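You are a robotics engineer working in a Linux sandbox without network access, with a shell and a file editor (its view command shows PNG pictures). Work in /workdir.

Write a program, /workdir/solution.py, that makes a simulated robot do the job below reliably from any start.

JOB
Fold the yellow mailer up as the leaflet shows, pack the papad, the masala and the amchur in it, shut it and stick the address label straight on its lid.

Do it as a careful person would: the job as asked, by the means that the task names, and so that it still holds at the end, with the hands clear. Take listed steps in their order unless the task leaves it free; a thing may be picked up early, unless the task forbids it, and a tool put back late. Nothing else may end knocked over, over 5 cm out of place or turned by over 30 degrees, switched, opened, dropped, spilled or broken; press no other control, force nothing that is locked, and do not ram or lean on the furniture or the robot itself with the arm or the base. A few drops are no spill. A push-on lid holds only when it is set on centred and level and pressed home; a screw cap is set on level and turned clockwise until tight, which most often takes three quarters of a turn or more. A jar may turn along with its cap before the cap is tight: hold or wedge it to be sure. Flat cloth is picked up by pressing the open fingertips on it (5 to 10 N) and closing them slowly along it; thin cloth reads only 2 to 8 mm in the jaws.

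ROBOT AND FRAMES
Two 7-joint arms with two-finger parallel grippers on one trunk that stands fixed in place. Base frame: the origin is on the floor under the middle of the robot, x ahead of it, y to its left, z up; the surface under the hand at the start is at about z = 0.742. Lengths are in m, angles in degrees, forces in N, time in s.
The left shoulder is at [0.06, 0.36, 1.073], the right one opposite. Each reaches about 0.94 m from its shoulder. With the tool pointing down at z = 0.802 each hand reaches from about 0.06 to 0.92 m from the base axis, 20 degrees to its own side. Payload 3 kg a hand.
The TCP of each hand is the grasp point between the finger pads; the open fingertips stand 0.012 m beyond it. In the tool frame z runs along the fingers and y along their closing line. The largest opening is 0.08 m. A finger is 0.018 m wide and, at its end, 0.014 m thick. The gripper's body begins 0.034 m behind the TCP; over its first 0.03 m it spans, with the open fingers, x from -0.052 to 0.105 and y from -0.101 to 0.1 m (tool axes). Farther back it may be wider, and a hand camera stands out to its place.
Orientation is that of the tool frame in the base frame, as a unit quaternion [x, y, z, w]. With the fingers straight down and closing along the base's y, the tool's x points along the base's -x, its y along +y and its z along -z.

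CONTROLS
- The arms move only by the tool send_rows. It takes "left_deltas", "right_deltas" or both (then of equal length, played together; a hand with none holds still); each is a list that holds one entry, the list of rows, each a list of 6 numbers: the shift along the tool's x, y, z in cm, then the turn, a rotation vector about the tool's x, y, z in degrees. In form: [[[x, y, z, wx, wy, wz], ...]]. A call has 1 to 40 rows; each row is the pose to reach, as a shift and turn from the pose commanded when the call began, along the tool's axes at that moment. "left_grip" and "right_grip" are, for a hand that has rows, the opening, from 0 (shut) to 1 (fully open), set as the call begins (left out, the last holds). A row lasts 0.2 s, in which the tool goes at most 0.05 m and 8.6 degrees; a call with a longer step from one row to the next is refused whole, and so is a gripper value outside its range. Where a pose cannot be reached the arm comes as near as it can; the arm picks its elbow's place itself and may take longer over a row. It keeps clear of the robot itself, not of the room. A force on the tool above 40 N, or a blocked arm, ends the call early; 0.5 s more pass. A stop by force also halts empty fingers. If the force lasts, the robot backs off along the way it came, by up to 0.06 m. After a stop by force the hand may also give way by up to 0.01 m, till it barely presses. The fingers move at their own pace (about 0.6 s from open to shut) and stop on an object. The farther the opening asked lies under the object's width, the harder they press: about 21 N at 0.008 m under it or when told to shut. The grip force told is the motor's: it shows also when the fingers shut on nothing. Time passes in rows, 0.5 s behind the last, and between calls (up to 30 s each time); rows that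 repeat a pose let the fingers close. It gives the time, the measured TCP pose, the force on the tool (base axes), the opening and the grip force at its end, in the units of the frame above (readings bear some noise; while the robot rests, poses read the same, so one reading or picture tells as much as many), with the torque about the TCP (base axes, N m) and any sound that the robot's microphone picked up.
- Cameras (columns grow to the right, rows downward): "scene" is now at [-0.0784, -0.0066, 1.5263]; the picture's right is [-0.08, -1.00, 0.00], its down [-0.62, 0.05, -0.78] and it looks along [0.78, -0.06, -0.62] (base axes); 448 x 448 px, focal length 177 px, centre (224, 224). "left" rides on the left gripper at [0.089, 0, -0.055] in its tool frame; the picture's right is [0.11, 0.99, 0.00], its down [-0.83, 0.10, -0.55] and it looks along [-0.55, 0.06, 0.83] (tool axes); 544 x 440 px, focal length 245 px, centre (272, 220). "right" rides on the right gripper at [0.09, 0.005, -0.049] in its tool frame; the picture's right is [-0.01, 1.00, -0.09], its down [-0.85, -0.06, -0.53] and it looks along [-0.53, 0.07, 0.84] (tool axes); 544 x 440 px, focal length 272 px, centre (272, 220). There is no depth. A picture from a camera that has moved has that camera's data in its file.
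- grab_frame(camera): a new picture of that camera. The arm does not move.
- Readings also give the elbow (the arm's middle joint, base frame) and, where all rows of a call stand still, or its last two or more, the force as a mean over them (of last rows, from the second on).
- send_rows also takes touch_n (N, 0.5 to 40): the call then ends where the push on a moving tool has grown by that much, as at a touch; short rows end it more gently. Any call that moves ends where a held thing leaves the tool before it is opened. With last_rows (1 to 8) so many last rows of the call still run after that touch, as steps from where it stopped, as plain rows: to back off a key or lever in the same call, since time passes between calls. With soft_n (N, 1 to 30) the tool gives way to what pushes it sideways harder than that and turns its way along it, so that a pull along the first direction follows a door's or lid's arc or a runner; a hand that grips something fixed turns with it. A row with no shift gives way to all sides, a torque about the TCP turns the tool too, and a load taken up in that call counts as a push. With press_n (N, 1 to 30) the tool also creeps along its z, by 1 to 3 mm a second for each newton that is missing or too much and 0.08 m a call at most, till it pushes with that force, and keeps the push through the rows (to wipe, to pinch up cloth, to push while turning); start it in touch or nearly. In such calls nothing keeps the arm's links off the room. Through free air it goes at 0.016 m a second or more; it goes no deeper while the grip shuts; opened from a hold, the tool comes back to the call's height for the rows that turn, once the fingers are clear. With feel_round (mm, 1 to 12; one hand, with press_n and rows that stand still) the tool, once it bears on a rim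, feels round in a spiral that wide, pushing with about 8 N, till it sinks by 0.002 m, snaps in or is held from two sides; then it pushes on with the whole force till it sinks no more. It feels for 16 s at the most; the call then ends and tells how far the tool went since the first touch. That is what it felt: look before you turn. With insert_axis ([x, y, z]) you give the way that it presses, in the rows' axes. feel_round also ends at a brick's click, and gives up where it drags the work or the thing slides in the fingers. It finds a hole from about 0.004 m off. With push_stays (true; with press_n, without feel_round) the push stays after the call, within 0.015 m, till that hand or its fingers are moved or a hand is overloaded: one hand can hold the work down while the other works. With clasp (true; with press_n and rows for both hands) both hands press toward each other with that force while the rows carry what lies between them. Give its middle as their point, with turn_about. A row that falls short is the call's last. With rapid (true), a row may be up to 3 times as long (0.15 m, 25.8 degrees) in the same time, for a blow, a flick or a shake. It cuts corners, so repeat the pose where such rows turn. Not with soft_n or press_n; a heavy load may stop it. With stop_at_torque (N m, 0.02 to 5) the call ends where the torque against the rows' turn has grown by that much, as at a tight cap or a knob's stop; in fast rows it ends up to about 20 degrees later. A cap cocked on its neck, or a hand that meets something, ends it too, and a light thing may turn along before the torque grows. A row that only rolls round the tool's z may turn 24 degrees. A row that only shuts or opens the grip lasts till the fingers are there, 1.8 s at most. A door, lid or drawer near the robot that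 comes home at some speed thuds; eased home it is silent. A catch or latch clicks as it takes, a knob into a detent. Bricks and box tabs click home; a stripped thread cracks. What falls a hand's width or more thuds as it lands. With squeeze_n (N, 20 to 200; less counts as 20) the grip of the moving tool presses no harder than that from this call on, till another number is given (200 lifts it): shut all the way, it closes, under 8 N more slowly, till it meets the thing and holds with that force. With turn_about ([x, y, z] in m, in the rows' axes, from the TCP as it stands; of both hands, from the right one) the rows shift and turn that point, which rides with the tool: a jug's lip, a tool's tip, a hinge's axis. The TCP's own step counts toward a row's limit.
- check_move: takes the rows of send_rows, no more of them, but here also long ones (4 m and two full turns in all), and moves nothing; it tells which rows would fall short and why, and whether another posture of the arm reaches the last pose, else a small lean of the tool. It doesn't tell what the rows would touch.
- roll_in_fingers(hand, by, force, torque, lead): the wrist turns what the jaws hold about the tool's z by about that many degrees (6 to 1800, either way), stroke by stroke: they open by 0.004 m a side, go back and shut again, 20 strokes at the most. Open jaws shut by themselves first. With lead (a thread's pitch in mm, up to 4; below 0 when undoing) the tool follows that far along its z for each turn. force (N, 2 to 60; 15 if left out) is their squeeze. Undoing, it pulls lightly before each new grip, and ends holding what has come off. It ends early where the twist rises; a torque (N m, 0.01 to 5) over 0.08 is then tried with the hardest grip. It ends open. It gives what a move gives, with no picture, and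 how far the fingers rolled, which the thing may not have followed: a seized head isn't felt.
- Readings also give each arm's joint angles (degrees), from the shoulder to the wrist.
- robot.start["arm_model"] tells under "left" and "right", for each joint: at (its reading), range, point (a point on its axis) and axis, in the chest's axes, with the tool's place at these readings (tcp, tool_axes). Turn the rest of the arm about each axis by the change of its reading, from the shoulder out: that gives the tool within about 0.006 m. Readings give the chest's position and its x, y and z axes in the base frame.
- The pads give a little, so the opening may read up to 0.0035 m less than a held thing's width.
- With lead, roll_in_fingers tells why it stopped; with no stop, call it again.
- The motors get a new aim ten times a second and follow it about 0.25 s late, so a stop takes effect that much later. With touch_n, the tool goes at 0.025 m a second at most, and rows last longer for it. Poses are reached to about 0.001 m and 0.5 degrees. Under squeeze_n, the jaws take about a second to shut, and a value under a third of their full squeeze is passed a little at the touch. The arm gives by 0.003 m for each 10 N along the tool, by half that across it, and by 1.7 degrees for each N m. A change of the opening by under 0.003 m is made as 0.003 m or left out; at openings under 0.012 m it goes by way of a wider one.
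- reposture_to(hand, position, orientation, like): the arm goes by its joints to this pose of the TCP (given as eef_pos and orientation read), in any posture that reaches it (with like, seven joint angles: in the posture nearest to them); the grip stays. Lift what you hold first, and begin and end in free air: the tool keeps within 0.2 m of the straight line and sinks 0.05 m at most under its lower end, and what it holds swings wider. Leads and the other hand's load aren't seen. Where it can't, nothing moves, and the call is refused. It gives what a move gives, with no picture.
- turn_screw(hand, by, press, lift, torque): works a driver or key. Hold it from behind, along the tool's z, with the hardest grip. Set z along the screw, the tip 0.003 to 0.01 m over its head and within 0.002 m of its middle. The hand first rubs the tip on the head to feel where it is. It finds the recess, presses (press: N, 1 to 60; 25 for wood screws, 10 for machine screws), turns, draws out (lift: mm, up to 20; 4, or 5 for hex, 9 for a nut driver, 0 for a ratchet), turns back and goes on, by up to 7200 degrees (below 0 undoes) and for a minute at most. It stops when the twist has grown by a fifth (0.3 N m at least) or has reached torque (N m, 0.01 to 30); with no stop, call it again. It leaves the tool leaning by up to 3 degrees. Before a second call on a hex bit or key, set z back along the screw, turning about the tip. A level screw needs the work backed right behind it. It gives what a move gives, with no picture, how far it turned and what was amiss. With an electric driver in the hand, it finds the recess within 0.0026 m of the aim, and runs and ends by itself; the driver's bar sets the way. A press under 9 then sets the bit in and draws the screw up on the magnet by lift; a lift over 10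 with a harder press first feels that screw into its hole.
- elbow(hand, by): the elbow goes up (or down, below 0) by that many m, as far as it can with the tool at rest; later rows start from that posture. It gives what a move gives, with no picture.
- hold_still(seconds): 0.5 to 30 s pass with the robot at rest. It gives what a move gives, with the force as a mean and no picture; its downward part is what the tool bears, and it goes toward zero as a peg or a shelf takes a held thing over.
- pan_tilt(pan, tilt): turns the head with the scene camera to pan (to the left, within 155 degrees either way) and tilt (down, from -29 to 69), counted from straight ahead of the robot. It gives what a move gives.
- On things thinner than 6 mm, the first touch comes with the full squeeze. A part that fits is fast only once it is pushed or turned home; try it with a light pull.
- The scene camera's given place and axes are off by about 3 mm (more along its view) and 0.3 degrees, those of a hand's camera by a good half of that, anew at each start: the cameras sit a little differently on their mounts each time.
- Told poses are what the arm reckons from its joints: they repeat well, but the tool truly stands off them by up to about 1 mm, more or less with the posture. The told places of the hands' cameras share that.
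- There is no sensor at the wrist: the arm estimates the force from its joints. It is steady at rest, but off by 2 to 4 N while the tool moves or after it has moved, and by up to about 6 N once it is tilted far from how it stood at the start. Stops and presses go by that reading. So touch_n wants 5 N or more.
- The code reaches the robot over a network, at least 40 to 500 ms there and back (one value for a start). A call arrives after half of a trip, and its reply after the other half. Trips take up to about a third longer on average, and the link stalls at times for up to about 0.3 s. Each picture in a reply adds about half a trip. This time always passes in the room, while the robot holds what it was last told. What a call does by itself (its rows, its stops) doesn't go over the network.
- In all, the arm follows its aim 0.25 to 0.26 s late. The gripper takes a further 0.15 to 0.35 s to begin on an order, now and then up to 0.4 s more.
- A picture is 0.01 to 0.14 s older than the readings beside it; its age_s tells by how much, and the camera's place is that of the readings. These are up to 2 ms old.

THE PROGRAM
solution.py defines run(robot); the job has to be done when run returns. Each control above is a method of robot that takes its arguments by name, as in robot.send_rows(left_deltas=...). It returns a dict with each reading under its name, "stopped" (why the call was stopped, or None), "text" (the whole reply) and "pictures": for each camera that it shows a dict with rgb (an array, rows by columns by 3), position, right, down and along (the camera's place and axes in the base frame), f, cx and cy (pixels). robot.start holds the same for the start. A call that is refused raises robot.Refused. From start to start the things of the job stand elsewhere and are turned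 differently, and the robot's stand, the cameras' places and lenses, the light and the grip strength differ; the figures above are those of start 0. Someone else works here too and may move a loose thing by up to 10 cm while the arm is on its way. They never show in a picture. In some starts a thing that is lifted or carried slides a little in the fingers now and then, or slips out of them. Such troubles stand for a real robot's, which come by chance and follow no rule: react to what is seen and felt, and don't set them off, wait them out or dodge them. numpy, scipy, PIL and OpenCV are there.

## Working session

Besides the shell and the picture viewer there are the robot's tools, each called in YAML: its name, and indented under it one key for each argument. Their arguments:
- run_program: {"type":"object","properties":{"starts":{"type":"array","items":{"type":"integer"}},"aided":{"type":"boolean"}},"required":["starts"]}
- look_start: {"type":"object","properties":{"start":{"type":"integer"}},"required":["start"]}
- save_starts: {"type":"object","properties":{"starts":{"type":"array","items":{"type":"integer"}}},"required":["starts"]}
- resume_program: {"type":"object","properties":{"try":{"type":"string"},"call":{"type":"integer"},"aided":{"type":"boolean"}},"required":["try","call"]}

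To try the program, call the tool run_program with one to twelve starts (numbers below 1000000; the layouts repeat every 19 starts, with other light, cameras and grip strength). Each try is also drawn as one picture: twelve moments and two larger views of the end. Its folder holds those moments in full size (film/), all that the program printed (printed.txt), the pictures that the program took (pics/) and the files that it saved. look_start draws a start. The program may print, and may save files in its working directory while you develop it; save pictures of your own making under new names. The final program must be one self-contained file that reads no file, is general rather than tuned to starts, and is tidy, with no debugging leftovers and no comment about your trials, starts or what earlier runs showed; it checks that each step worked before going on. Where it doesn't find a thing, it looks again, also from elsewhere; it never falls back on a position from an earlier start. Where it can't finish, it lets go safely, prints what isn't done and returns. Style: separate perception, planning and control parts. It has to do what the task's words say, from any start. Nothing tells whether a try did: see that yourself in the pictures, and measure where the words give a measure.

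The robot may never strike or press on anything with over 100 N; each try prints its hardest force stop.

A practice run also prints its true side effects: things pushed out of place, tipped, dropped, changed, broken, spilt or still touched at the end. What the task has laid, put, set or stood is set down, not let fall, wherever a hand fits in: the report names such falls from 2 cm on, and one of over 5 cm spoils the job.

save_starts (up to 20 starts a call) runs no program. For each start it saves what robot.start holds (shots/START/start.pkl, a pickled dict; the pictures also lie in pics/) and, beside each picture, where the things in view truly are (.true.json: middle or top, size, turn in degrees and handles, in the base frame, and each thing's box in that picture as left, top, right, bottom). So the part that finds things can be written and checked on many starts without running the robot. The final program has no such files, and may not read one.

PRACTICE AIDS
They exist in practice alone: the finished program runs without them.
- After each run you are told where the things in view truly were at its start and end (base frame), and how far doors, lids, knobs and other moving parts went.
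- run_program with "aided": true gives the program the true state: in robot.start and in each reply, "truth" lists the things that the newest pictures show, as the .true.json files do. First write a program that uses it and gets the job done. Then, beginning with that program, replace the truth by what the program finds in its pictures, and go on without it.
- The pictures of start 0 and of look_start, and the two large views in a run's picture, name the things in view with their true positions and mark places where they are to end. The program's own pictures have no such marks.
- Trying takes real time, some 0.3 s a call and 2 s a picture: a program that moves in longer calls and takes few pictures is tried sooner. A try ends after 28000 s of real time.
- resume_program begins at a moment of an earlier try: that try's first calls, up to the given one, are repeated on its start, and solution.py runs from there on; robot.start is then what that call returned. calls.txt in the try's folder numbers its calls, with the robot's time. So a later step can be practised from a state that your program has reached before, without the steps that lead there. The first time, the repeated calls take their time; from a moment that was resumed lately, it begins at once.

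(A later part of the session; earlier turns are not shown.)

```bash
cd /workdir && cat dev/seq.py
```

```text
def chk(b,tag,items):
    if type(b.r).__name__=='Fake':
        import clear,types; clear.report(types.SimpleNamespace(**globals()),b,tag,items)
def sync(b,*hs):
    for h in hs: b.cmd[h]=b.meas(h)
def park(h): return np.array([0.58,0.28*SIDE[h],0.98,0,0,0.])
def wait(b,t):
    b.last=b.r.hold_still(seconds=t); b.note(); b.st(f'wait{t}','')
def go(b,h,way,grip=None,**k): return b.move(**{h:way},grip=None if grip is None else {h:grip},**k)
def up(q,z):
    q=q.copy(); q[2]+=z; return q
def hold(b,h,q,grip,F=18,over=0.08):
    """q: touching pose"""
    go(b,h,[up(q,over),up(q,0.004)],grip)
    go(b,h,up(q,-F/3000),step=0.0015); b.st('hold',h[0])
def unhold(b,h,z=0.09): go(b,h,up(b.cmd[h],z))
def drag(b,x,y,yaw,rho=0.09,d=None):
    if d is None: d=-90-(b.yaw+yaw)/2
    c,sn=cs(d)
    Q=lambda z: {h:b.P(-SIDE[h]*rho*c,-SIDE[h]*rho*sn,z,d-90-90*SIDE[h],(-SIDE[h]*10*c,-SIDE[h]*10*sn)) for h in HANDS}
    b.move(**Q(0.09),grip={h:0.1 for h in HANDS}); b.move(**Q(0.008)); b.move(**Q(0.0015),step=0.0015)
    O=b.O.copy(); y0=b.yaw; way=[]
    for t in np.linspace(0,1,9)[1:]:
        b.O[:2]=O[:2]+t*(np.array([x,y])-O[:2]); b.yaw=y0+t*(yaw-y0); b.B=rz(b.yaw); way.append(Q(0.0015))
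    b.move(**{h:[w[h] for w in way] for h in HANDS},step=0.012,turn=6); b.st('dragged')
    b.move(**Q(0.09)); b.box()
def dwell(b,t=11):
    b.last=b.r.hold_still(seconds=t); b.note()
def feel_edge(b,h,pose):
    way=unit(pose(0.01)[:3]-pose(0)[:3]); last=-0.007
    for d in (0.0025,0.005,0.0075):
        go(b,h,[pose(x) for x in np.arange(d,last+1e-4,-0.0025)[::-1]]); last=d
        at=(b.meas(h)-pose(0))[:3]@way; b.st(f'edge {at*1000:.1f}',h[0])
        if d-at>0.0015: break
    return 0 if type(b.r).__name__=='Fake' else at-0.0003
def pry(b,h,hinge,out,R,xdir,sgn,bite,top=35):
    """hinge: (u,v) under the contact; out: unit (u,v) from hinge to the edge; sgn: which finger"""
    hinge,out=np.array(hinge),np.array(out,float); off=(0,sgn*0.054,0)
    def arc(a,r=R,z=0):
        c,s=cs(a); return b.P(*(hinge+out*(r*c+0.0015*s)),0.0015+r*s-0.0015*c+z,xdir,-out,off)
    go(b,h,[arc(0,R+0.007,z) for z in (0.04,0.004,0.001,-0.002)],1); b.st('touch',h[0])
    z=b.meas(h)[2]-arc(0)[2]+0.0002
    R-=feel_edge(b,h,lambda d: arc(0,R-d,z))
    k=0.055/R
    go(b,h,[arc(a,R-bite,z) for a in (2*k,6*k,*np.arange(12*k,top,7*k),top)]); b.st('pried')
    go(b,h,[arc(a,R-bite*(a/top),z) for a in (top-8,top-16,top-24)]+[arc(top-24,R+0.02,z)]); b.st('off','')
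def swing(b,hinge,out,R,xdir,sgn,a,lean=(0,0),h0=0.012,w=0.08):
    hinge,out=np.array(hinge),np.array(out,float); c,s=cs(a)
    tilt=-(np.array(lean)@out)
    r,hh=(R,min(h0,max(0,R*s-0.001))) if a<=90+tilt else (R-h0,0)
    return b.P(*(hinge+out*(r*c+0.0015*s-0.0025*max(c,0))),0.0015+r*s-0.0015*c,xdir,np.array(lean)-out,(0,sgn*(w/2+0.014),-hh))
def front(b):
    P=b.P; R=b.H-0.0015; hv=-b.W/2
    hold(b,'left',P(-0.035,0.015,0.0045,-90,(0,15)),1); go(b,'left',b.rel('left',v=-0.003))
    go(b,'right',P(0.1,-0.22,0.1,0))
    pry(b,'right',(0.035,hv),(0,-1),R,0,-1,0.0038)
    go(b,'left',up(b.cmd['left'],0.015)); b.box()
    hold(b,'left',P(-0.075,0.015,0.0045,-90,(0,15)),1,over=0.01); go(b,'left',b.rel('left',v=-0.003))
    S=lambda a: swing(b,(0.06,hv),(0,-1),R,0,-1,a,(np.clip((a-10)/4,0,15),0))
    q=S(5); q[:3]+=b.B@[0,-0.008,0]
    go(b,'right',q,step=0.01)
    go(b,'right',[S(a) for a in range(5,146,5)]); dwell(b); b.st('front')
    go(b,'right',[S(a) for a in range(140,49,-10)]); b.st('rel','')
    go(b,'right',b.rel('right',u=0.15,v=-0.02,z=0.08)); b.box()
def back(b):
    P=b.P; w=b.L/2-0.011; d=b.W-0.0033-0.0075-0.02/3; R=b.H+d; hinge=(-w-0.02,b.W/2)
    go(b,'left',[up(b.cmd['left'],0.07),P(-0.2,0.15,0.1,-161)])
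    hold(b,'right',P(0.05,-0.012,0.003,-90,(0,3)),1)
    pry(b,'left',hinge,(0,1),R,-161,-1,0.003,top=38)
    def S(a,l=None):
        c,s=cs(a); h=np.interp(a,(50,80),(0.005,0.014)); r=R
        if a>90: h,r=0,R-0.014
        if l is None: l=np.clip((a-10)*0.6,0,15)
        return P(hinge[0],hinge[1]+r*c+0.0015*s-0.002*max(c,0),max(0.001,0.0015+r*s-0.0015*c-h),-161-min(19,a/4),(-np.clip(a-8,0,25),l-1),(0,-0.054,0))
    q=S(2); q[:3]+=b.B@[0,0.008,0]
    go(b,'left',[q]+[S(a) for a in range(2,87,4)]); b.st('back')
    go(b,'left',[S(a) for a in range(82,17,-8)]); b.st('rel','')
    go(b,'right',[up(b.cmd['right'],0.02),P(0.19,-0.005,0.03),P(0.19,0,0.08)]); b.box()
    hold(b,'right',P(b.L/2+0.085,0,0.004,0,(10,0)),0.85,16)
    go(b,'left',[S(a) for a in range(22,151,4)]); dwell(b); b.st('over')
    go(b,'left',[S(a) for a in range(146,57,-8)]); b.st('rel','')
    go(b,'left',b.rel('left',u=-0.08,v=0.01)); b.st('','')
    unhold(b,'right')
def need(b,k,lo):
    if type(b.r).__name__!='Fake' and k in b.fresh and b.T[k]['now']<lo: raise RuntimeError(k)
def ear(b,h,t):
    s=-SIDE[h]; ear=0.45*b.W; sg='-+'[s>0]; wall=('front','back')[t>0]; e=b.L/2-0.0033
    def E(a,out=0):
        c,sn=cs(np.interp(a,(-12,15),(80,87))); along=np.array([0,t*c,sn]); inward=np.array([0,-t*sn,c]); side=np.array([s,0,0.])
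        c,sn=cs(a); d=side*c+inward*sn; n=-side*sn+inward*c; ov=0.012
        p=np.array([s*(e+out),t*b.W/2,0.0015])-n*0.0015+along*(0.69*b.H-0.0135-t*0.0025)+d*(ear-(0 if a<90 else ov))
        xd=-90+s*t*np.interp(a,(15,55),(35,0)); l=0 if t<0 else np.interp(a,(15,55),(30,22))
        return b.P(*p,xd,l*np.array(cs(xd)),(-t*(0.009-(ov if a<90 else 0)),s*0.054,-0.002))
    go(b,h,[up(E(-12,0.045),0.025),E(-12)],1)
    b.A[wall+' ear'+sg]=None
    for p in ((-5,2,9,17,25),(32,39,46,53,61),(70,80,90,100,110,120,130,140)):
        go(b,h,[E(a) for a in p]); b.st(f'ear{p[-1]:.0f}',h[0])
    dwell(b,8)
    go(b,h,[E(a) for a in range(126,65,-12)]); b.st('rel',''); need(b,f'{h} {wall} ear',72)
    b.A[wall+' ear'+sg]=80
    go(b,h,b.rel(h,u=s*0.07,z=0.01))
def hold_floor(b,h):
    s=-SIDE[h]; Q=lambda v,z: b.P(s*(b.L/2+0.026),b.W/2-0.047+v,z,-90)
    go(b,h,[Q(-0.012,0.075),Q(-0.008,0.015),Q(0,0.007)],1); go(b,h,Q(0,0.003-25/3000),step=0.0015); b.st('hold',h[0])
def prop_back(b,h):
    s=-SIDE[h]; Q=lambda u,v: b.P(s*(b.L/2+b.H-0.032+u),b.W/2+v,b.H+0.06,-90,(s*20,0),(0.009,s*0.054,0))
    go(b,h,[up(b.cmd[h],0.025),Q(0.04,-0.06),Q(0.04,0.04),Q(0,0.04)]); go(b,h,Q(0,0.005),step=0.006); b.st('prop',h[0])
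    return [Q(0,0.025),Q(0.04,0.025),Q(0.04,-0.06)]
def hold_panel(b,h):
    hold(b,h,b.P(-SIDE[h]*(b.L/2+0.086),0,0.003,-90-SIDE[h]*70),0.8,25,0.07)
def bear(b,h,F):
    for _ in range(6):
        f=b.force(h)[2]
        if f>0.8*F: break
        go(b,h,up(b.cmd[h],-max(0.0025,(F-f)/3000)),step=0.002); b.st('bear',h[0])
        if type(b.r).__name__=='Fake': break
def hold_wall(b,h,u,v0=-0.007,back=10):
    s=-SIDE[h]; Q=lambda v,z: b.P(s*u,-b.W/2+v,b.H+z,-90+s*30,(s*16,-back),(0,s*0.04,0))
    go(b,h,[Q(v0,0.03),Q(v0,0.005)],1)
    bear(b,h,6)
    go(b,h,b.rel(h,v=0.0025),step=0.002); bear(b,h,20)
def side(b,h):
    s=-SIDE[h]; a0=b.L/2; V=-0.015; H=b.H; R=H-0.002; n='-+'[s>0]; w=0.044
    def S(lo,be,hh=0,d=0,l=-1,dz=0,V=-0.022):
        ch=lo+be; c,sn=cs(ch); y=w/2+0.014
        p=np.array([a0,0.0015])+H*np.array(cs(lo))+TOP*np.array(cs(lo+be*0.5))+0.0015*np.array([sn,-c])
        if ch<=90-l: r,k=R,hh
        elif ch<=180-l: r,k=R-hh,0
        else: r,k,y=R-hh-0.014,0,w/2
        p+=r*np.array([c,sn])
        return b.P(s*(p[0]-d),V,p[1]+dz,-90,(s*l,0),(0,s*y,-k))
    def line(*pts):
        out=[]
        for p,q in zip(pts,pts[1:]):
            out+=list(np.linspace(p,q,max(1,int(math.ceil((abs(q[0]-p[0])*1.5+abs(q[1]-p[1]))/9)))+1)[1:])
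        chk(b,'side',[(S(*x),w,{'front':90,'back':83,'lid':4,'front ear'+n:90,'back ear'+n:90,'outer'+n:x[0],'top'+n:x[1]/2,'inner'+n:x[1]/2}) for x in out])
        return out
    go(b,h,[S(0,0,0,-0.007,dz=z) for z in (0.04,0.004,0.001,-0.002)],w/0.08); b.st('touch',h[0])
    dz=b.meas(h)[2]-S(0,0)[2]+0.0002
    a0-=feel_edge(b,h,lambda d: S(0,0,0,d,dz=dz))
    k=0.013
    go(b,h,[S(*x,dz=dz) for x in line((0,0,0,0.003),(0,2,0,0.003),(0,6,0,0.003),(0,25,0.001,0.003),(0,40,0.002,0.0025))+line((0,40,0.002,0.0025,-1),(0,56,0.004,0.0015,14),(0,78,k,0,16))]); b.st('p78')
    go(b,h,[S(*x) for x in line((0,78,k,0,16),(45,76,k,0,14))]); b.st('lo45',h[0])
    go(b,h,[S(*x) for x in line((45,76,k,0,14),(90,76,k,0,8))]); b.st('lo90',h[0])
    go(b,h,[S(*x) for x in line((90,76,k,0,8),(90,90,0.011,0,0))]); b.st('be90',h[0])
    go(b,h,[S(*x) for x in line((90,90,0.011,0,0),(90,115,0.007,0,0))]); b.st('be115',h[0])
    go(b,h,[S(*x) for x in line((90,115,0.007,0,0),(90,140,-0.002,0,0))]); b.st('be140',h[0])
    go(b,h,b.P(s*(a0+0.0025-0.014),-0.022,H-0.032),0.35,step=0.002,hold=2); b.st('w28',h[0])
    return a0
def sure(b,h,q,g,**k):
    for _ in range(2):
        if not go(b,h,q,g,**k)['stopped']: break
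def lock(b,h,a0):
    s=-SIDE[h]; H=b.H
    Q=lambda z,l,u: b.P(u,-0.022,H+z,-90,(-s*l,0),(0,0,-0.047))
    sure(b,h,Q(0.013,0,s*(a0-0.0033)),0,step=0.002,hold=3); b.st('pinch',h[0])
    u=(b.B.T@(b.meas(h)[:3]-b.O))[0]
    sure(b,h,Q(0.013,0,u),0.16,hold=2)
    sure(b,h,[Q(0.004,0,u)],None,step=0.002)
    for l in (10,12,10,12,13,12):
        sure(b,h,Q(0.005,l,u),None,step=0.003,turn=2); b.st('lean',h[0])
        sure(b,h,Q(-0.0065,l,u),None,step=0.002,hold=4); b.st('press',h[0]); log(b.last[h+'_finger_force'])
        if 'heard' in b.last or type(b.r).__name__=='Fake': break
    else: raise RuntimeError('lock')
    sure(b,h,Q(0.006,0,u),0.45); go(b,h,Q(0.075,0,u)); b.st('free',h[0])
def shift(b,h,x,y,yaw):
    s=-SIDE[h]; Q=lambda z: b.P(s*0.035,-b.W/2-0.13*z,z,-90+s*90,(0,-7.5))
    go(b,h,[Q(0.085),Q(b.H-0.028)],0.45); go(b,h,b.cmd[h],0,hold=2); b.st('wall',h[0])
    O=b.O.copy(); y0=b.yaw; way=[]
    for t in np.linspace(0,1,3)[1:]:
        b.O[:2]=O[:2]+t*(np.array([x,y])-O[:2]); b.yaw=y0+t*(yaw-y0); b.B=rz(b.yaw); way.append(Q(b.H-0.028))
    go(b,h,way,step=0.015,turn=6); sure(b,h,b.cmd[h],0.45,hold=2); go(b,h,Q(0.085)); b.st('moved',h[0]); b.box()
def run(robot):
    b = Bot(robot); b.box(); b.H=0.056; b.O[2]=0.7377; P=b.P
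    b.move(left=park('left'),right=park('right'))
    drag(b,0.51,0.03,-50); go(b,'right',park('right'))
    b.A['front']=None; front(b); b.A.update(front=82,back=None); back(b)
    rest(b)
def rest(b):
    P=b.P; b.A.update(front=82,back=82,lid=4)
    b.move(left=P(-0.2,-0.01,0.08),right=P(0.24,-0.03,0.08))
    hold_floor(b,'left'); b.box(); ear(b,'right',1)
    go(b,'left',[b.rel('left',v=-0.008,z=0.015),b.rel('left',v=-0.012,z=0.09)]); b.box(); hold_wall(b,'left',0.03); ear(b,'right',-1)
    hold_panel(b,'right'); go(b,'left',[up(b.cmd['left'],0.03),P(-0.24,-0.01,0.08)]); b.box()
    ear(b,'left',1); ear(b,'left',-1); unhold(b,'right',0.1); sides(b)
def sides(b):
    for h,o in (('left','right'),('right','left')):
        n='-+'[h=='right']
        b.box(); hold_wall(b,o,b.L/2-0.028); b.box(); b.A.update({'outer'+n:None,'front':85})
        a0=side(b,h); need(b,h+' outer wall',80)
        if h=='left': away=prop_back(b,o)
        else: go(b,o,[up(b.cmd[o],0.03),b.P(SIDE[h]*0.24,-0.022,0.1)])
        lock(b,h,a0); need(b,h+' wall top',75)
        if h=='left': go(b,o,away)
        b.A.update({k+n:90 for k in ('outer','top','inner','front ear','back ear')})
def fake(b): return type(b.r).__name__=='Fake'
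def pick(b,h,t):
    c=np.array(t['centre']); az=math.degrees(math.atan2(c[1]-0.36*SIDE[h],c[0]-0.06))-20*SIDE[h]
    yaw=az+(t['yaw']-az+90)%180-90; d=np.array(cs(yaw))
    def Q(z):
        q=np.array([0,0,0,yaw,*(-6*d)]); q[:3]=np.r_[c[:2]-0.008*d,b.O[2]+z]-ori(q)[:,2]*TIP; return q
    z=t['size'][2]-0.0105
    go(b,h,[Q(0.16),Q(0.04),Q(z)],(t['size'][1]+0.024)/0.08)
    go(b,h,Q(z),0,hold=1,squeeze_n=20); b.st('grip',h[0])
    go(b,h,Q(0.13)); return z
def pack(b,h):
    names=('papad','masala','amchur'); ws=[b.T[n]['size'][1] for n in names]; hs=[b.T[n]['size'][2]+0.003 for n in names]
    gap=(b.L-0.025-sum(ws))/4; edge=b.L/2-0.0125-gap; reach=b.L/2-0.038
    def rep():
        for n in names:
            t=b.T[n]; m=b.T['yellow mailer']; p=rz(m['yaw']).T@(np.array(t['centre'])-m['centre'])
            if abs(p[0])<0.1: log('  ',n,n in b.fresh,(p*1000).round(),t['yaw']-m['yaw'],t['tilt'])
    for i,name in enumerate(names):
        w=ws[i]
        for _ in range(4):
            zg=pick(b,h,b.T[name]); b.box()
            if not b.last['stopped']: go(b,h,b.P(-0.17,-0.056,b.H+0.05+zg,-90,(0,-6)))
            q=b.meas(h); log(name,'in hand',(ori(q).T@(b.T[name]['centre']-q[:3])*1000).round(),b.last[h+'_finger_force'])
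            if not b.last['stopped']: break
            log(b.last['text'][:400]); go(b,h,up(b.cmd[h],0.03))
        Q=lambda u,z,v=0,l=0,y=0: b.P(u,v-0.0063,z+zg,-90,(l,-6),(0,y,0))
        low=max(0.0045,b.H-0.04-zg); u=(reach-w/2,w/2-reach,edge-ws[0]-gap-w/2)[i]
        if i==2: u=max(u,ws[1]-reach+0.005+w/2)
        go(b,h,[Q(u,b.H+0.04,-0.02),Q(u,b.H+0.012)])
        if i==0: go(b,h,Q(u,low))
        if i==1:
            z=max(low,hs[0]+0.003-zg)
            go(b,h,Q(u,z)); go(b,h,Q(edge-ws[0]-w/2,z),step=0.008); b.st('pushed',h[0]); rep(); go(b,h,[Q(u,z),Q(u,low)])
        if i==2:
            z=hs[1]-0.005
            go(b,h,Q(u-w/2,z,l=-8,y=w/2)); go(b,h,Q(ws[1]-edge,z,l=-8,y=w/2),step=0.006); b.st('pushed',h[0]); rep()
            u=(ws[1]-ws[0])/2; go(b,h,[Q(u-w/2,z,l=-8,y=w/2),Q(u,max(low,hs[1]+0.002-zg))])
        b.st('down',h[0]); sure(b,h,b.cmd[h],(w+0.005)/0.08,hold=1)
        go(b,h,[Q(u,b.H+0.02),Q(u,b.H+0.05,-0.02)]); b.st('up'); rep(); go(b,h,Q(-0.17,b.H+0.05,-0.05))
    go(b,h,b.P(-0.2,-0.03,0.12),1,squeeze_n=200)
def wing(b,h):
    s=-SIDE[h]; r=b.H-0.009-0.008; n='wing'+'-+'[s>0]
    def E(a,gap=0):
        c,sn=cs(a); p=np.array([s*(b.L/2-0.011+r*c+(0.0015+gap)*sn),b.W/2-0.002-r*sn+(0.0015+gap)*c,b.H+0.052])
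        return b.P(*p,-90,(s*35,-np.interp(a,(30,90),(0,8))),(0.008*np.clip((90-a)/10,-1,1),s*0.054,0))
    q=E(0,0.012); q2=q.copy(); q2[:3]+=b.B@[s*0.035,0,0]
    go(b,h,[q2,q],1); b.A[n]=None
    for p in ((0,8,16,24,32),(40,50,60,70,80,90),(100,110,120,130,138),(143,147),(151,155)):
        chk(b,'wing',[(E(a),0.08,{**b.A,n:a}) for a in p])
        go(b,h,[E(a) for a in p]); b.st(f'wing{p[-1]}',h[0])
    dwell(b,9)
    go(b,h,[E(a) for a in range(126,65,-12)]); b.st('rel',''); b.A[n]=82
    go(b,h,b.rel(h,u=s*0.05))
def flap(b,h):
    s=-SIDE[h]; lid=b.W-0.0033; fl=b.H-0.0055; u=s*0.025
    def F(la,th,dz=0):
        c,sn=cs(la); knee=np.array([b.W/2-lid*sn,b.H+0.0015+lid*c]); c,sn=cs(la+th); d=np.array([-sn,c]); n=np.array([c,sn])
        l=np.interp(la+th,(95,160),(0,15)); r,y=(fl,0.002) if la+th<=90 else (fl-0.016,-0.014)
        p=knee+r*d+0.0015*n
        return b.P(u,p[0],p[1]+dz,-90+90*s,(0,-l),(0,s*y,0))
    def way(*pts):
        out=[x for p,q in zip(pts,pts[1:]) for x in np.linspace(p,q,int(math.ceil((abs(q[0]-p[0])*2+abs(q[1]-p[1]))/10))+1)[1:]]
        chk(b,'flap',[(F(*x),0,{**b.A,'lid':x[0],'flap':x[1]}) for x in out])
        go(b,h,[F(*x) for x in out]); b.st(str(pts[-1]),h[0])
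    q=F(2,0,0.03); q2=q.copy(); q2[:3]+=b.B@[s*0.14,0,0]
    go(b,h,[q2,q,F(2,0,0.005)],0); b.A['lid']=None
    go(b,h,F(2,0,-0.003),step=0.002); b.st('on',h[0])
    way((2,0,-0.003),(15,4,-0.004)); way((15,4,-0.004),(12,25,-0.004),(5,50,-0.004)); way((5,50,-0.004),(12,78,-0.002))
    way((12,78,-0.002),(28,133,0)); dwell(b,9); b.st('dw',h[0]); way((28,133,0),(20,80,0),(18,60,0.015))
def tuck(b,h):
    s=-SIDE[h]; lid=b.W-0.0033; u=0
    def K(la,th,w=0.04,dz=0,r=0.032):
        c,sn=cs(la); knee=np.array([b.W/2-lid*sn,b.H+0.0015+lid*c]); c,sn=cs(la+th)
        p=knee+r*np.array([-sn,c])+0.0015*np.array([c,sn])
        return b.P(u,p[0],p[1]+dz,-90+90*s,(0,-np.interp(la,(25,65),(0,25))),(0,s*w/2,0))
    go(b,h,[K(9,76,0.056,0.02),K(9,76,0.056,0.003)],0.7); b.st('above',h[0])
    go(b,h,[K(9+k*0.25,76+k,0.056) for k in range(5,45,6)]); b.st('in',h[0])
    go(b,h,K(23,120),0.04/0.08,step=0.002,hold=2); b.st('knee',h[0]); need(b,'tuck flap',105)
    for p in (range(28,49,4),range(52,61,4),(63,66)):
        chk(b,'tuck',[(K(a,120),0.04,{**b.A,'lid':a,'flap':120}) for a in p])
        go(b,h,[K(a,120) for a in p]); b.st(f'l{p[-1]}',h[0])
    R=lambda l,v,z: b.P(u,-b.W/2+v,b.H+z,-90+90*s,(0,-l),(0,s*0.02,0))
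    for x in ((22,0.006,0.004),(12,-0.001,0.003),(4,-0.002,0.003),(0,-0.002,0.001)):
        sure(b,h,R(*x),None,step=0.003,turn=3); b.st(str(x),h[0])
        if b.last['stopped']: raise RuntimeError
    sure(b,h,R(0,-0.004,0.06),None); b.st('up',h[0]); sure(b,h,b.cmd[h],0)
    for z in (0.008,0.002,-0.002):
        go(b,h,b.P(u,-b.W/2+0.02,b.H+z,-90+90*s),step=0.004); b.st('shut',h[0])
    go(b,h,up(b.cmd[h],0.08)); b.st('up'); wait(b,20)
def slant(p,hd,lean,roll=1,y=0):
    q=np.array([0,0,0,hd+90*roll,*(-lean*np.array(cs(hd)))]); q[:3]=p-ori(q)@[0,y*roll,TIP]; return q
def repost(b,h,q,like=None):
    k={} if like is None else dict(like=list(map(float,like)))
    b.last=b.r.reposture_to(hand=h,position=list(map(float,q[:3])),orientation=list(map(float,Rot.from_matrix(ori(q)).as_quat())),**k); b.note()
    b.cmd[h]=q.copy(); log('repost',b.last[h+'_joint angles'],(b.meas(h)-q).round(4),b.last['time'])
def aim(b,h,eye,at):
    """pose that puts the hand camera at eye, looking at at"""
    a=unit(np.array(at)-eye); y=unit(np.cross([0,0,1],a)); d=np.cross(y,a)
    z=0.83*a+0.55*d; x=np.cross(y,z); R=np.column_stack([unit(x),y,unit(z)])
    return to_q(np.array(eye)-R@[0.089,0,-0.055],R,b.cmd[h][3])
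```

```bash
cd /workdir && cat dev/x_label.py; echo ------; tail -40 runs/055_start3/solution.py; echo -----; sed -n 60,129p dev/base.py; echo ----; cat dev/spy.py dev/x.py dev/mk.sh dev/lib.py
```

```text
def run(robot):
    b = Bot(robot); b.box(); b.H=0.056; b.O[2]=0.7377; P=b.P; h='right'; H=b.H
    def lab(tag):
        t=b.T['address label']; log(f'[{b.n}]',tag,'address label' in b.fresh,(b.B.T@(t['centre']-b.O)*1000).round(),t['yaw']-b.yaw,t['tilt'],((np.array(t['foot_top_z'])-b.O[2])*1000).round(),'F',b.force(h),b.T['yellow mailer']['centre'])
    t=b.T['address label']; hd=t['yaw']+90; d=np.array([*cs(hd),0]); p=np.array(t['centre'])-0.0255*d+[0,0,0.003]
    S=lambda p: slant(p,hd,55,-1)
    go(b,h,np.array([0.55,-0.33,1.0,b.cmd[h][3],0,0]))
    repost(b,h,S(p-0.06*d+[0,0,0.12]),[-25,35,0,125,130,60,-130])
    go(b,h,[S(p-0.035*d),S(p)],0.35); lab('at')
    go(b,h,[S(p),S(p+[0,0,0.002]),S(p+[0,0,0.006])],0,hold=2); lab('shut')
    go(b,h,S(p+[0,0,0.15]),step=0.015); lab('up')
    hd=b.yaw+90; u=0.1*b.L; W=lambda v,z: b.O+b.B@[u,v,H+0.002+z]
    repost(b,h,S(W(-0.02,0.16)),[24,28,20,131,-122,48,-119])
    Lf=lambda v,z,l=18,du=0: P(u+du,v,H+0.002+z,-250,(-4*l/18,l))
    go(b,'left',[P(-0.2,0.0,0.14,-200),Lf(0.05,0.05,du=-0.1)],0)
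    go(b,h,S(W(-0.015,0.05))); lab('above')
    go(b,h,[S(W(0.0345-math.sqrt(0.0625**2-z*z)+0.002*(0.04-z)/0.027,z)) for z in (0.04,0.035,0.03,0.025,0.02,0.016,0.013)]); lab('down')
    go(b,'left',[Lf(0.03,0.03),Lf(0.022,0.008)]); go(b,'left',Lf(0.022,0.0),step=0.002); b.st('pin'); lab('pin'); b.pic('left')
    sure(b,h,slant(W(-0.0245,0.013),hd,55,-1,0.003),0.006/0.08,hold=3); lab('open')
    for k in range(4):
        sure(b,h,b.rel(h,v=-0.004),None,step=0.002); lab('back'); b.st()
    b.pic('left')
    sure(b,h,b.rel(h,v=-0.02),None,step=0.003); lab('back40'); b.pic('left'); b.pic('right')
    go(b,h,b.rel(h,u=0.1,v=-0.03,z=0.08))
    for v in (0.028,0.014,0,-0.014,-0.028):
        go(b,'left',[b.rel('left',z=0.012),Lf(v,0.012,0),Lf(v,0.003,0)],0.15); go(b,'left',Lf(v,-0.003,0),step=0.002); b.st('dab','l'); lab('dab')
    go(b,'left',Lf(0,0.1,0),1); wait(b,20); lab('end'); b.pic('left')
------
        out=[x for p,q in zip(pts,pts[1:]) for x in np.linspace(p,q,int(math.ceil((abs(q[0]-p[0])*2+abs(q[1]-p[1]))/10))+1)[1:]]
        chk(b,'flap',[(F(*x),0,{**b.A,'lid':x[0],'flap':x[1]}) for x in out])
        go(b,h,[F(*x) for x in out]); b.st(str(pts[-1]),h[0])
    q=F(2,0,0.03); q2=q.copy(); q2[:3]+=b.B@[s*0.14,0,0]
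    go(b,h,[q2,q,F(2,0,0.005)],0); b.A['lid']=None
    go(b,h,F(2,0,-0.003),step=0.002); b.st('on',h[0])
    way((2,0,-0.003),(15,4,-0.004)); way((15,4,-0.004),(12,25,-0.004),(5,50,-0.004)); way((5,50,-0.004),(12,78,-0.002))
    way((12,78,-0.002),(28,133,0)); dwell(b,9); b.st('dw',h[0]); way((28,133,0),(20,80,0),(18,60,0.015))
def tuck(b,h):
    s=-SIDE[h]; lid=b.W-0.0033; u=0
    def K(la,th,w=0.04,dz=0,r=0.032):
        c,sn=cs(la); knee=np.array([b.W/2-lid*sn,b.H+0.0015+lid*c]); c,sn=cs(la+th)
        p=knee+r*np.array([-sn,c])+0.0015*np.array([c,sn])
        return b.P(u,p[0],p[1]+dz,-90+90*s,(0,-np.interp(la,(25,65),(0,25))),(0,s*w/2,0))
    go(b,h,[K(9,76,0.056,0.02),K(9,76,0.056,0.003)],0.7); b.st('above',h[0])
    go(b,h,[K(9+k*0.25,76+k,0.056) for k in range(5,45,6)]); b.st('in',h[0])
    go(b,h,K(23,120),0.04/0.08,step=0.002,hold=2); b.st('knee',h[0]); need(b,'tuck flap',105)
    for p in (range(28,49,4),range(52,61,4),(63,66)):
        chk(b,'tuck',[(K(a,120),0.04,{**b.A,'lid':a,'flap':120}) for a in p])
        go(b,h,[K(a,120) for a in p]); b.st(f'l{p[-1]}',h[0])
    R=lambda l,v,z: b.P(u,-b.W/2+v,b.H+z,-90+90*s,(0,-l),(0,s*0.02,0))
    for x in ((22,0.006,0.004),(12,-0.001,0.003),(4,-0.002,0.003),(0,-0.002,0.001)):
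        sure(b,h,R(*x),None,step=0.003,turn=3); b.st(str(x),h[0])
        if b.last['stopped']: raise RuntimeError
    go(b,h,R(0,0,0.03)); b.st('up',h[0]); sure(b,h,b.cmd[h],0)
    for z in (0.008,0.002,-0.002):
        go(b,h,b.P(u,-b.W/2+0.02,b.H+z,-90+90*s),step=0.004); b.st('shut',h[0])
    go(b,h,up(b.cmd[h],0.08)); b.st('up'); wait(b,20)
def run(robot):
    b = Bot(robot); b.box(); b.H=0.056; b.O[2]=0.7377; P=b.P
    b.A.update(front=90,back=90,lid=2); b.A.update({k+n:90 for k in ('outer','top','inner','front ear','back ear') for n in '+-'})
    go(b,'right',P(0.29,-0.02,0.12))
    pack(b,'left')
    b.box(); hold_wall(b,'left',0.035,-0.002,18); b.box(); wing(b,'right')
    go(b,'left',[up(b.cmd['left'],0.03),P(-0.24,-0.03,0.1)]); go(b,'right',P(0.2,-0.08,0.1))
    b.box(); hold_wall(b,'right',0.035,-0.002,18); b.box(); wing(b,'left')
    go(b,'right',[up(b.cmd['right'],0.03),P(0.24,-0.03,0.1)]); go(b,'left',P(-0.2,-0.08,0.1))
    b.box(); hold_wall(b,'left',b.L/2-0.022,-0.005,14); b.box(); flap(b,'right')
    go(b,'left',[up(b.cmd['left'],0.025),P(-0.25,-0.07,0.1,-150)]); b.st('free'); b.box()
    tuck(b,'right'); b.pic('left'); b.pic('right')
-----
        if hasattr(s,'O') and type(s.r).__name__=='Fake': return
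        m = s.T['yellow mailer']
        s.O = np.array([*m['centre'][:2], s.O[2] if hasattr(s,'O') else m['foot_top_z'][0]]); s.yaw = m['yaw']
        s.B = rz(s.yaw)
        s.L, s.W = m['size'][:2]
    def P(s, u, v, z, xdir=-90, lean=(0, 0), off=(0, 0, 0)):
        """off: tool-frame offset from the fingertip centre; lean: (toward +u, toward +v) degrees"""
        l = s.B[:2, :2] @ np.array(lean, float)
        q = np.array([0, 0, 0, xdir + s.yaw + 180, *l], float)
        q[:3] = s.O + s.B @ np.array([u, v, z]) - ori(q) @ (np.array(off) + [0, 0, TIP])
        return q
    def G(s, p, z, x, near=-90, off=(0, 0, 0)):
        z = unit(z); x = unit(np.array(x, float) - z * (z @ x)); R = s.B @ np.column_stack([x, np.cross(z, x), z])
        return to_q(s.O + s.B @ np.array(p) - R @ (np.array(off) + [0, 0, TIP]), R, near + s.yaw + 180)
    def st(s, tag='', hands='lr'):
        o = f'[{s.n}] {tag}'
        for h in HANDS:
            if h[0] in hands:
                q = s.meas(h)
                o += f' {h[0]}:' + ','.join(f'{x*1000:.1f}' for x in s.B.T @ (q[:3] + ori(q)[:, 2] * TIP - s.O)) + ' F' + ','.join(f'{x:.1f}' for x in s.B.T @ s.force(h)) + f" w{s.last[h+'_gripper_width']*1000:.0f}"
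        m = s.T['yellow mailer']
        o += ' M' + ('' if 'yellow mailer' in s.fresh else '~') + ','.join(f'{x*1000:.0f}' for x in s.B.T @ (np.array(m['centre']) - s.O)) + f" y{m['yaw']-s.yaw:.0f} t{m.get('tilt')} |"
        for k, t in sorted(s.T.items()):
            if 'now' in t and abs(t['now']) > 1.5:
                o += ' ' + ''.join(w[0] for w in k.replace(' wall','').split()) + (f"={t['now']:.0f}" if k in s.fresh else '?')
        log(o)
    def pic(s, c):
        r = s.r.grab_frame(camera=c)
        keep = s.last; s.last = dict(truth=r.get('truth', [])); s.note(); s.last = keep
        return r['pictures'][c]
    def rows(s, h, poses):
        q0 = s.cmd[h]; R0 = ori(q0)
        return [[*map(float, R0.T @ (q[:3] - q0[:3]) * 100), *map(float, np.degrees(Rot.from_matrix(R0.T @ ori(q)).as_rotvec()))] for q in poses]
    def move(s, left=None, right=None, step=0.04, turn=8.0, grip=None, hold=0, **kw):
        ways = {h: np.atleast_2d(w) for h, w in (('left', left), ('right', right)) if w is not None}
        n = max(len(w) for w in ways.values())
        dense = {h: [] for h in ways}
        prev = {h: s.cmd[h] for h in ways}
        for i in range(n):
            tgt = {h: w[min(i, len(w) - 1)] for h, w in ways.items()}
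            far = max(np.linalg.norm((tgt[h] - prev[h])[:3]) for h in ways)
            ang = max(abs((tgt[h] - prev[h])[3]) + np.linalg.norm((tgt[h] - prev[h])[4:]) for h in ways)
            for h in ways: dense[h] += [prev[h] + (tgt[h] - prev[h]) * t for t in eased(far, ang, step, turn)]
            prev = tgt
        for h in ways: dense[h] += [dense[h][-1]] * hold
        N = len(next(iter(dense.values())))
        i = 0
        while i < N:
            j = min(N, i + 40)
            for h in ways:
                for m in range(i, j):
                    if np.abs(dense[h][m] - s.cmd[h])[3:].sum() > 150: j = m; break
            a = dict(kw)
            for h in ways:
                a[h + '_deltas'] = [s.rows(h, dense[h][i:j])]
                if grip and h in grip: a[h + '_grip'] = float(grip[h])
            s.last = s.r.send_rows(**a)
            for h in ways: s.cmd[h] = dense[h][j - 1]
            s.note()
            if s.last['stopped']:
                log('STOP', s.last['stopped'][8:150])
                for h in HANDS: s.cmd[h] = s.meas(h)
                break
            short = [h for h in ways if any(k.startswith(h + ' hand out of reach') for k in s.last)]
            for h in short: s.cmd[h] = s.meas(h)
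            if short: break
            i = j
        return s.last
    def rel(s, h, u=0, v=0, z=0):
        q = s.cmd[h].copy(); q[:3] += s.B @ [u, v, z]; return q
----

# ---- development only
import json, pickle, sys
def log(*a):
    with open('log.txt', 'a') as f: print(*a, file=f)
class Spy:
    def __init__(s, robot):
        s.r = robot; s.start = robot.start; s.Refused = robot.Refused; s.n = 0; s.T = {}; s.see(s.start)
    def see(s, r):
        s.fresh = set()
        for t in r.get('truth', []):
            k = t['name'].replace('yellow mailer ', ''); s.T[k] = t; s.fresh.add(k)
    def __getattr__(s, name):
        def call(**k):
            s.n += 1; r = getattr(s.r, name)(**k); s.see(r)
            f = sys._getframe(1); where = []
            while f and f.f_code.co_name != 'run':
                if f.f_code.co_name not in ('move', 'go', 'look', '<listcomp>'): where.append(f'{f.f_code.co_name}+{f.f_lineno-f.f_code.co_firstlineno}')
                f = f.f_back
            with open('raw.jsonl', 'a') as f: f.write(json.dumps({'n': s.n, 'call': name, 'where': where, **{a: v for a, v in r.items() if a not in ('pictures', 'text')}}) + '\n')
            if r.get('stopped'): log(f'[{s.n}] STOP', where[:2], r['stopped'][:130])
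            for a, v in r.items():
                if 'out of reach' in a or a in ('heard',): log(f'[{s.n}] ##', where[:2], a[:24], str(v)[:150])
            return r
        return call
    def block(s, name):
        t = s.T[name]; return Block(*t['centre'][:2], t['foot_top_z'][0], t['yaw'], *t['size'])
def run(robot):
    robot=Spy(robot); a=Arms(robot)
    m,q=find_blank(View('scene',robot.start['pictures']['scene']),Mailer(0,0,0.742,0,0.178,0.107,0.058),dict(x=.03,y=.03,yaw=8,length=.015,width=.006,height=.005))
    c=m.to_base([0,0.05,0])
    S={h:np.array([min(c[0]-0.03,0.6),c[1]-SIGN[h]*0.25,c[2]+0.36,0,15,0]) for h in HANDS}
    a.move(S,JAWS); robot.pan_tilt(pan=math.degrees(math.atan2(c[1],c[0])),tilt=50)
    for k in HANDS+('scene',): a.look(k)
    a.go('right',shifted(S['right'],[0,-0.1,0]))
    for h in HANDS:
        b=bearing(h,c)
        for dy,z in ((-50,0.25),(15,0.13),(90,0.2)):
            y=b+SIGN[h]*dy; d=np.array(cs(y))
            a.go(h,np.array([*(c[:2]-0.04*np.array(cs(b))),c[2]+z,y,*(10*d)])); a.look(h)
        Q=lambda z: tip_pose(m.to_base([0,0,z]),b)
        a.go(h,Q(0.03),0.0); a.go(h,Q(-0.02),step=0.002,touch_n=8)
        log(h,'touch',tip_of(a.pose(h))[2]-0.003,robot.T['yellow mailer']['foot_top_z'],a.force(h))
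        a.go(h,Q(0.2),JAWS)
        if h=='left':
            for k in ('papad','masala','amchur'):
                t=robot.block(k); y=bearing(h,t.origin)/2; d=np.array(cs(y))
                p=t.origin[:2]-0.0*d; r=np.linalg.norm(p-shoulder(h)); p=shoulder(h)+(p-shoulder(h))*min(1,0.74/r)
                a.go(h,np.array([*p,t.z+0.13,y,*(8*d)])); a.look(h)
            a.go(h,shifted(S[h],[0,0.1,0]))
        else:
            t=robot.block('address label'); y=bearing(h,t.origin)
            for dy in (-35,35):
                d=np.array(cs(y+dy)); p=t.origin[:2]; r=np.linalg.norm(p-shoulder(h)); p=shoulder(h)+(p-shoulder(h))*min(1,0.74/r)
                a.go(h,np.array([*p,t.z+0.11,y+dy,*(5*d)])); a.look(h)
    a.go('right',S['right']); robot.pan_tilt(pan=0,tilt=-29)
    a.move({h:np.array([0.5,-SIGN[h]*0.62,1.3,-SIGN[h]*50,-60*0.64,SIGN[h]*60*0.77]) for h in HANDS})
#!/bin/bash
cd /workdir; cat src/[a-z]_*.py dev/spy.py ${1:-dev/x.py} > solution.py; python3 -m py_compile solution.py
import sys,glob,time; sys.path.insert(0,'/workdir/dev')
from data import *
for f in sorted(glob.glob('/workdir/src/[a-d]_*.py')): exec(compile(open(f).read(),f,'exec'))
def true_mailer(n):
    m=truth(n)['yellow mailer']; return Mailer(*m['centre'][:2],m['foot_top_z'][0],m['yaw'],*m['size'][:2],HS[n]/1000)
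def diff(a,b): return ' '.join(f'{k[0]}{(getattr(a,k)-getattr(b,k))*1000:+.1f}' for k in ('x','y','z','length','width','height'))+f' yaw{wrap(a.yaw-b.yaw):+.1f}'
def draw(view,models,scale=2,tone=None,rot=True,spacing=0.005):
    im=cv2.resize(view.rgb[:,:,::-1],None,fx=scale,fy=scale,interpolation=cv2.INTER_CUBIC).clip(0,255).astype('u1')
    for m in models:
        c=Contour(m,view,spacing)
        if not len(c.start): continue
        at=c.pixels(slab_corners(m)); w=c.match(slab_corners(m),tone,1)[3] if tone else np.ones(len(at))
        for p,k in zip(at,w): cv2.circle(im,tuple(np.int32(np.round((p+0.5)*scale-0.5))),1,(255,255,0) if k>0.4 else (255,0,255),-1)
    return im if view.camera=='scene' or not rot else im[::-1,::-1].copy()
def sheet(ims,cols,f='/workdir/tmp/a.png'):
    H=max(i.shape[0] for i in ims);W=max(i.shape[1] for i in ims); M=np.zeros((-(-len(ims)//cols)*H,cols*W,3),np.uint8)
    for k,i in enumerate(ims): M[k//cols*H:k//cols*H+i.shape[0],k%cols*W:k%cols*W+i.shape[1]]=i if i.ndim==3 else i[...,None]
    cv2.imwrite(f,M)
def load(d,mounts=None):
    """views of a run, each with .raw (last reading) and .T (truth so far)"""
    mounts={c:np.zeros(6) for c in ('left','right','scene')} if mounts is None else mounts
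    fs=sorted([f for f in glob.glob(d+'/pics/*.png') if '/000_' not in f],key=lambda f:int(os.path.basename(f).split('_')[0])); out=[]; T={}
    for l in open(d+'/raw.jsonl'):
        r=json.loads(l); fresh={t['name'].replace('yellow mailer ',''):t for t in r.get('truth',[])}; T={**T,**fresh}
        if 'left_eef_pos' in r: last=r
        if r['call']=='grab_frame' and fs:
            f=fs.pop(0); c=f[:-4].split('_')[-1]
            poses={h:pose_of(np.array(last[h+'_eef_pos']),Rotation.from_quat(last[h+'_orientation']).as_matrix(),0) for h in HANDS}
            v=View(c,pic(f),mounts[c],np.vstack([hand_balls(poses[h],last[h+'_gripper_width']) for h in HANDS])); v.raw=last; v.T=T; v.fresh=fresh; v.where=r['where']; v.n=r['n']; v.poses=poses; out.append(v)
    return out
def survey_dir(n): return glob.glob(f'/workdir/runs/06[123]_start{n}')[0]
def tblock(t): return Block(*t['centre'][:2],t['foot_top_z'][0],t['yaw'],*t['size'])
def surveyed(n):
    m,k=pickle.load(open('/workdir/tmp/cal.pkl','rb'))[n]; return Mailer(**m),load(survey_dir(n),k)
```

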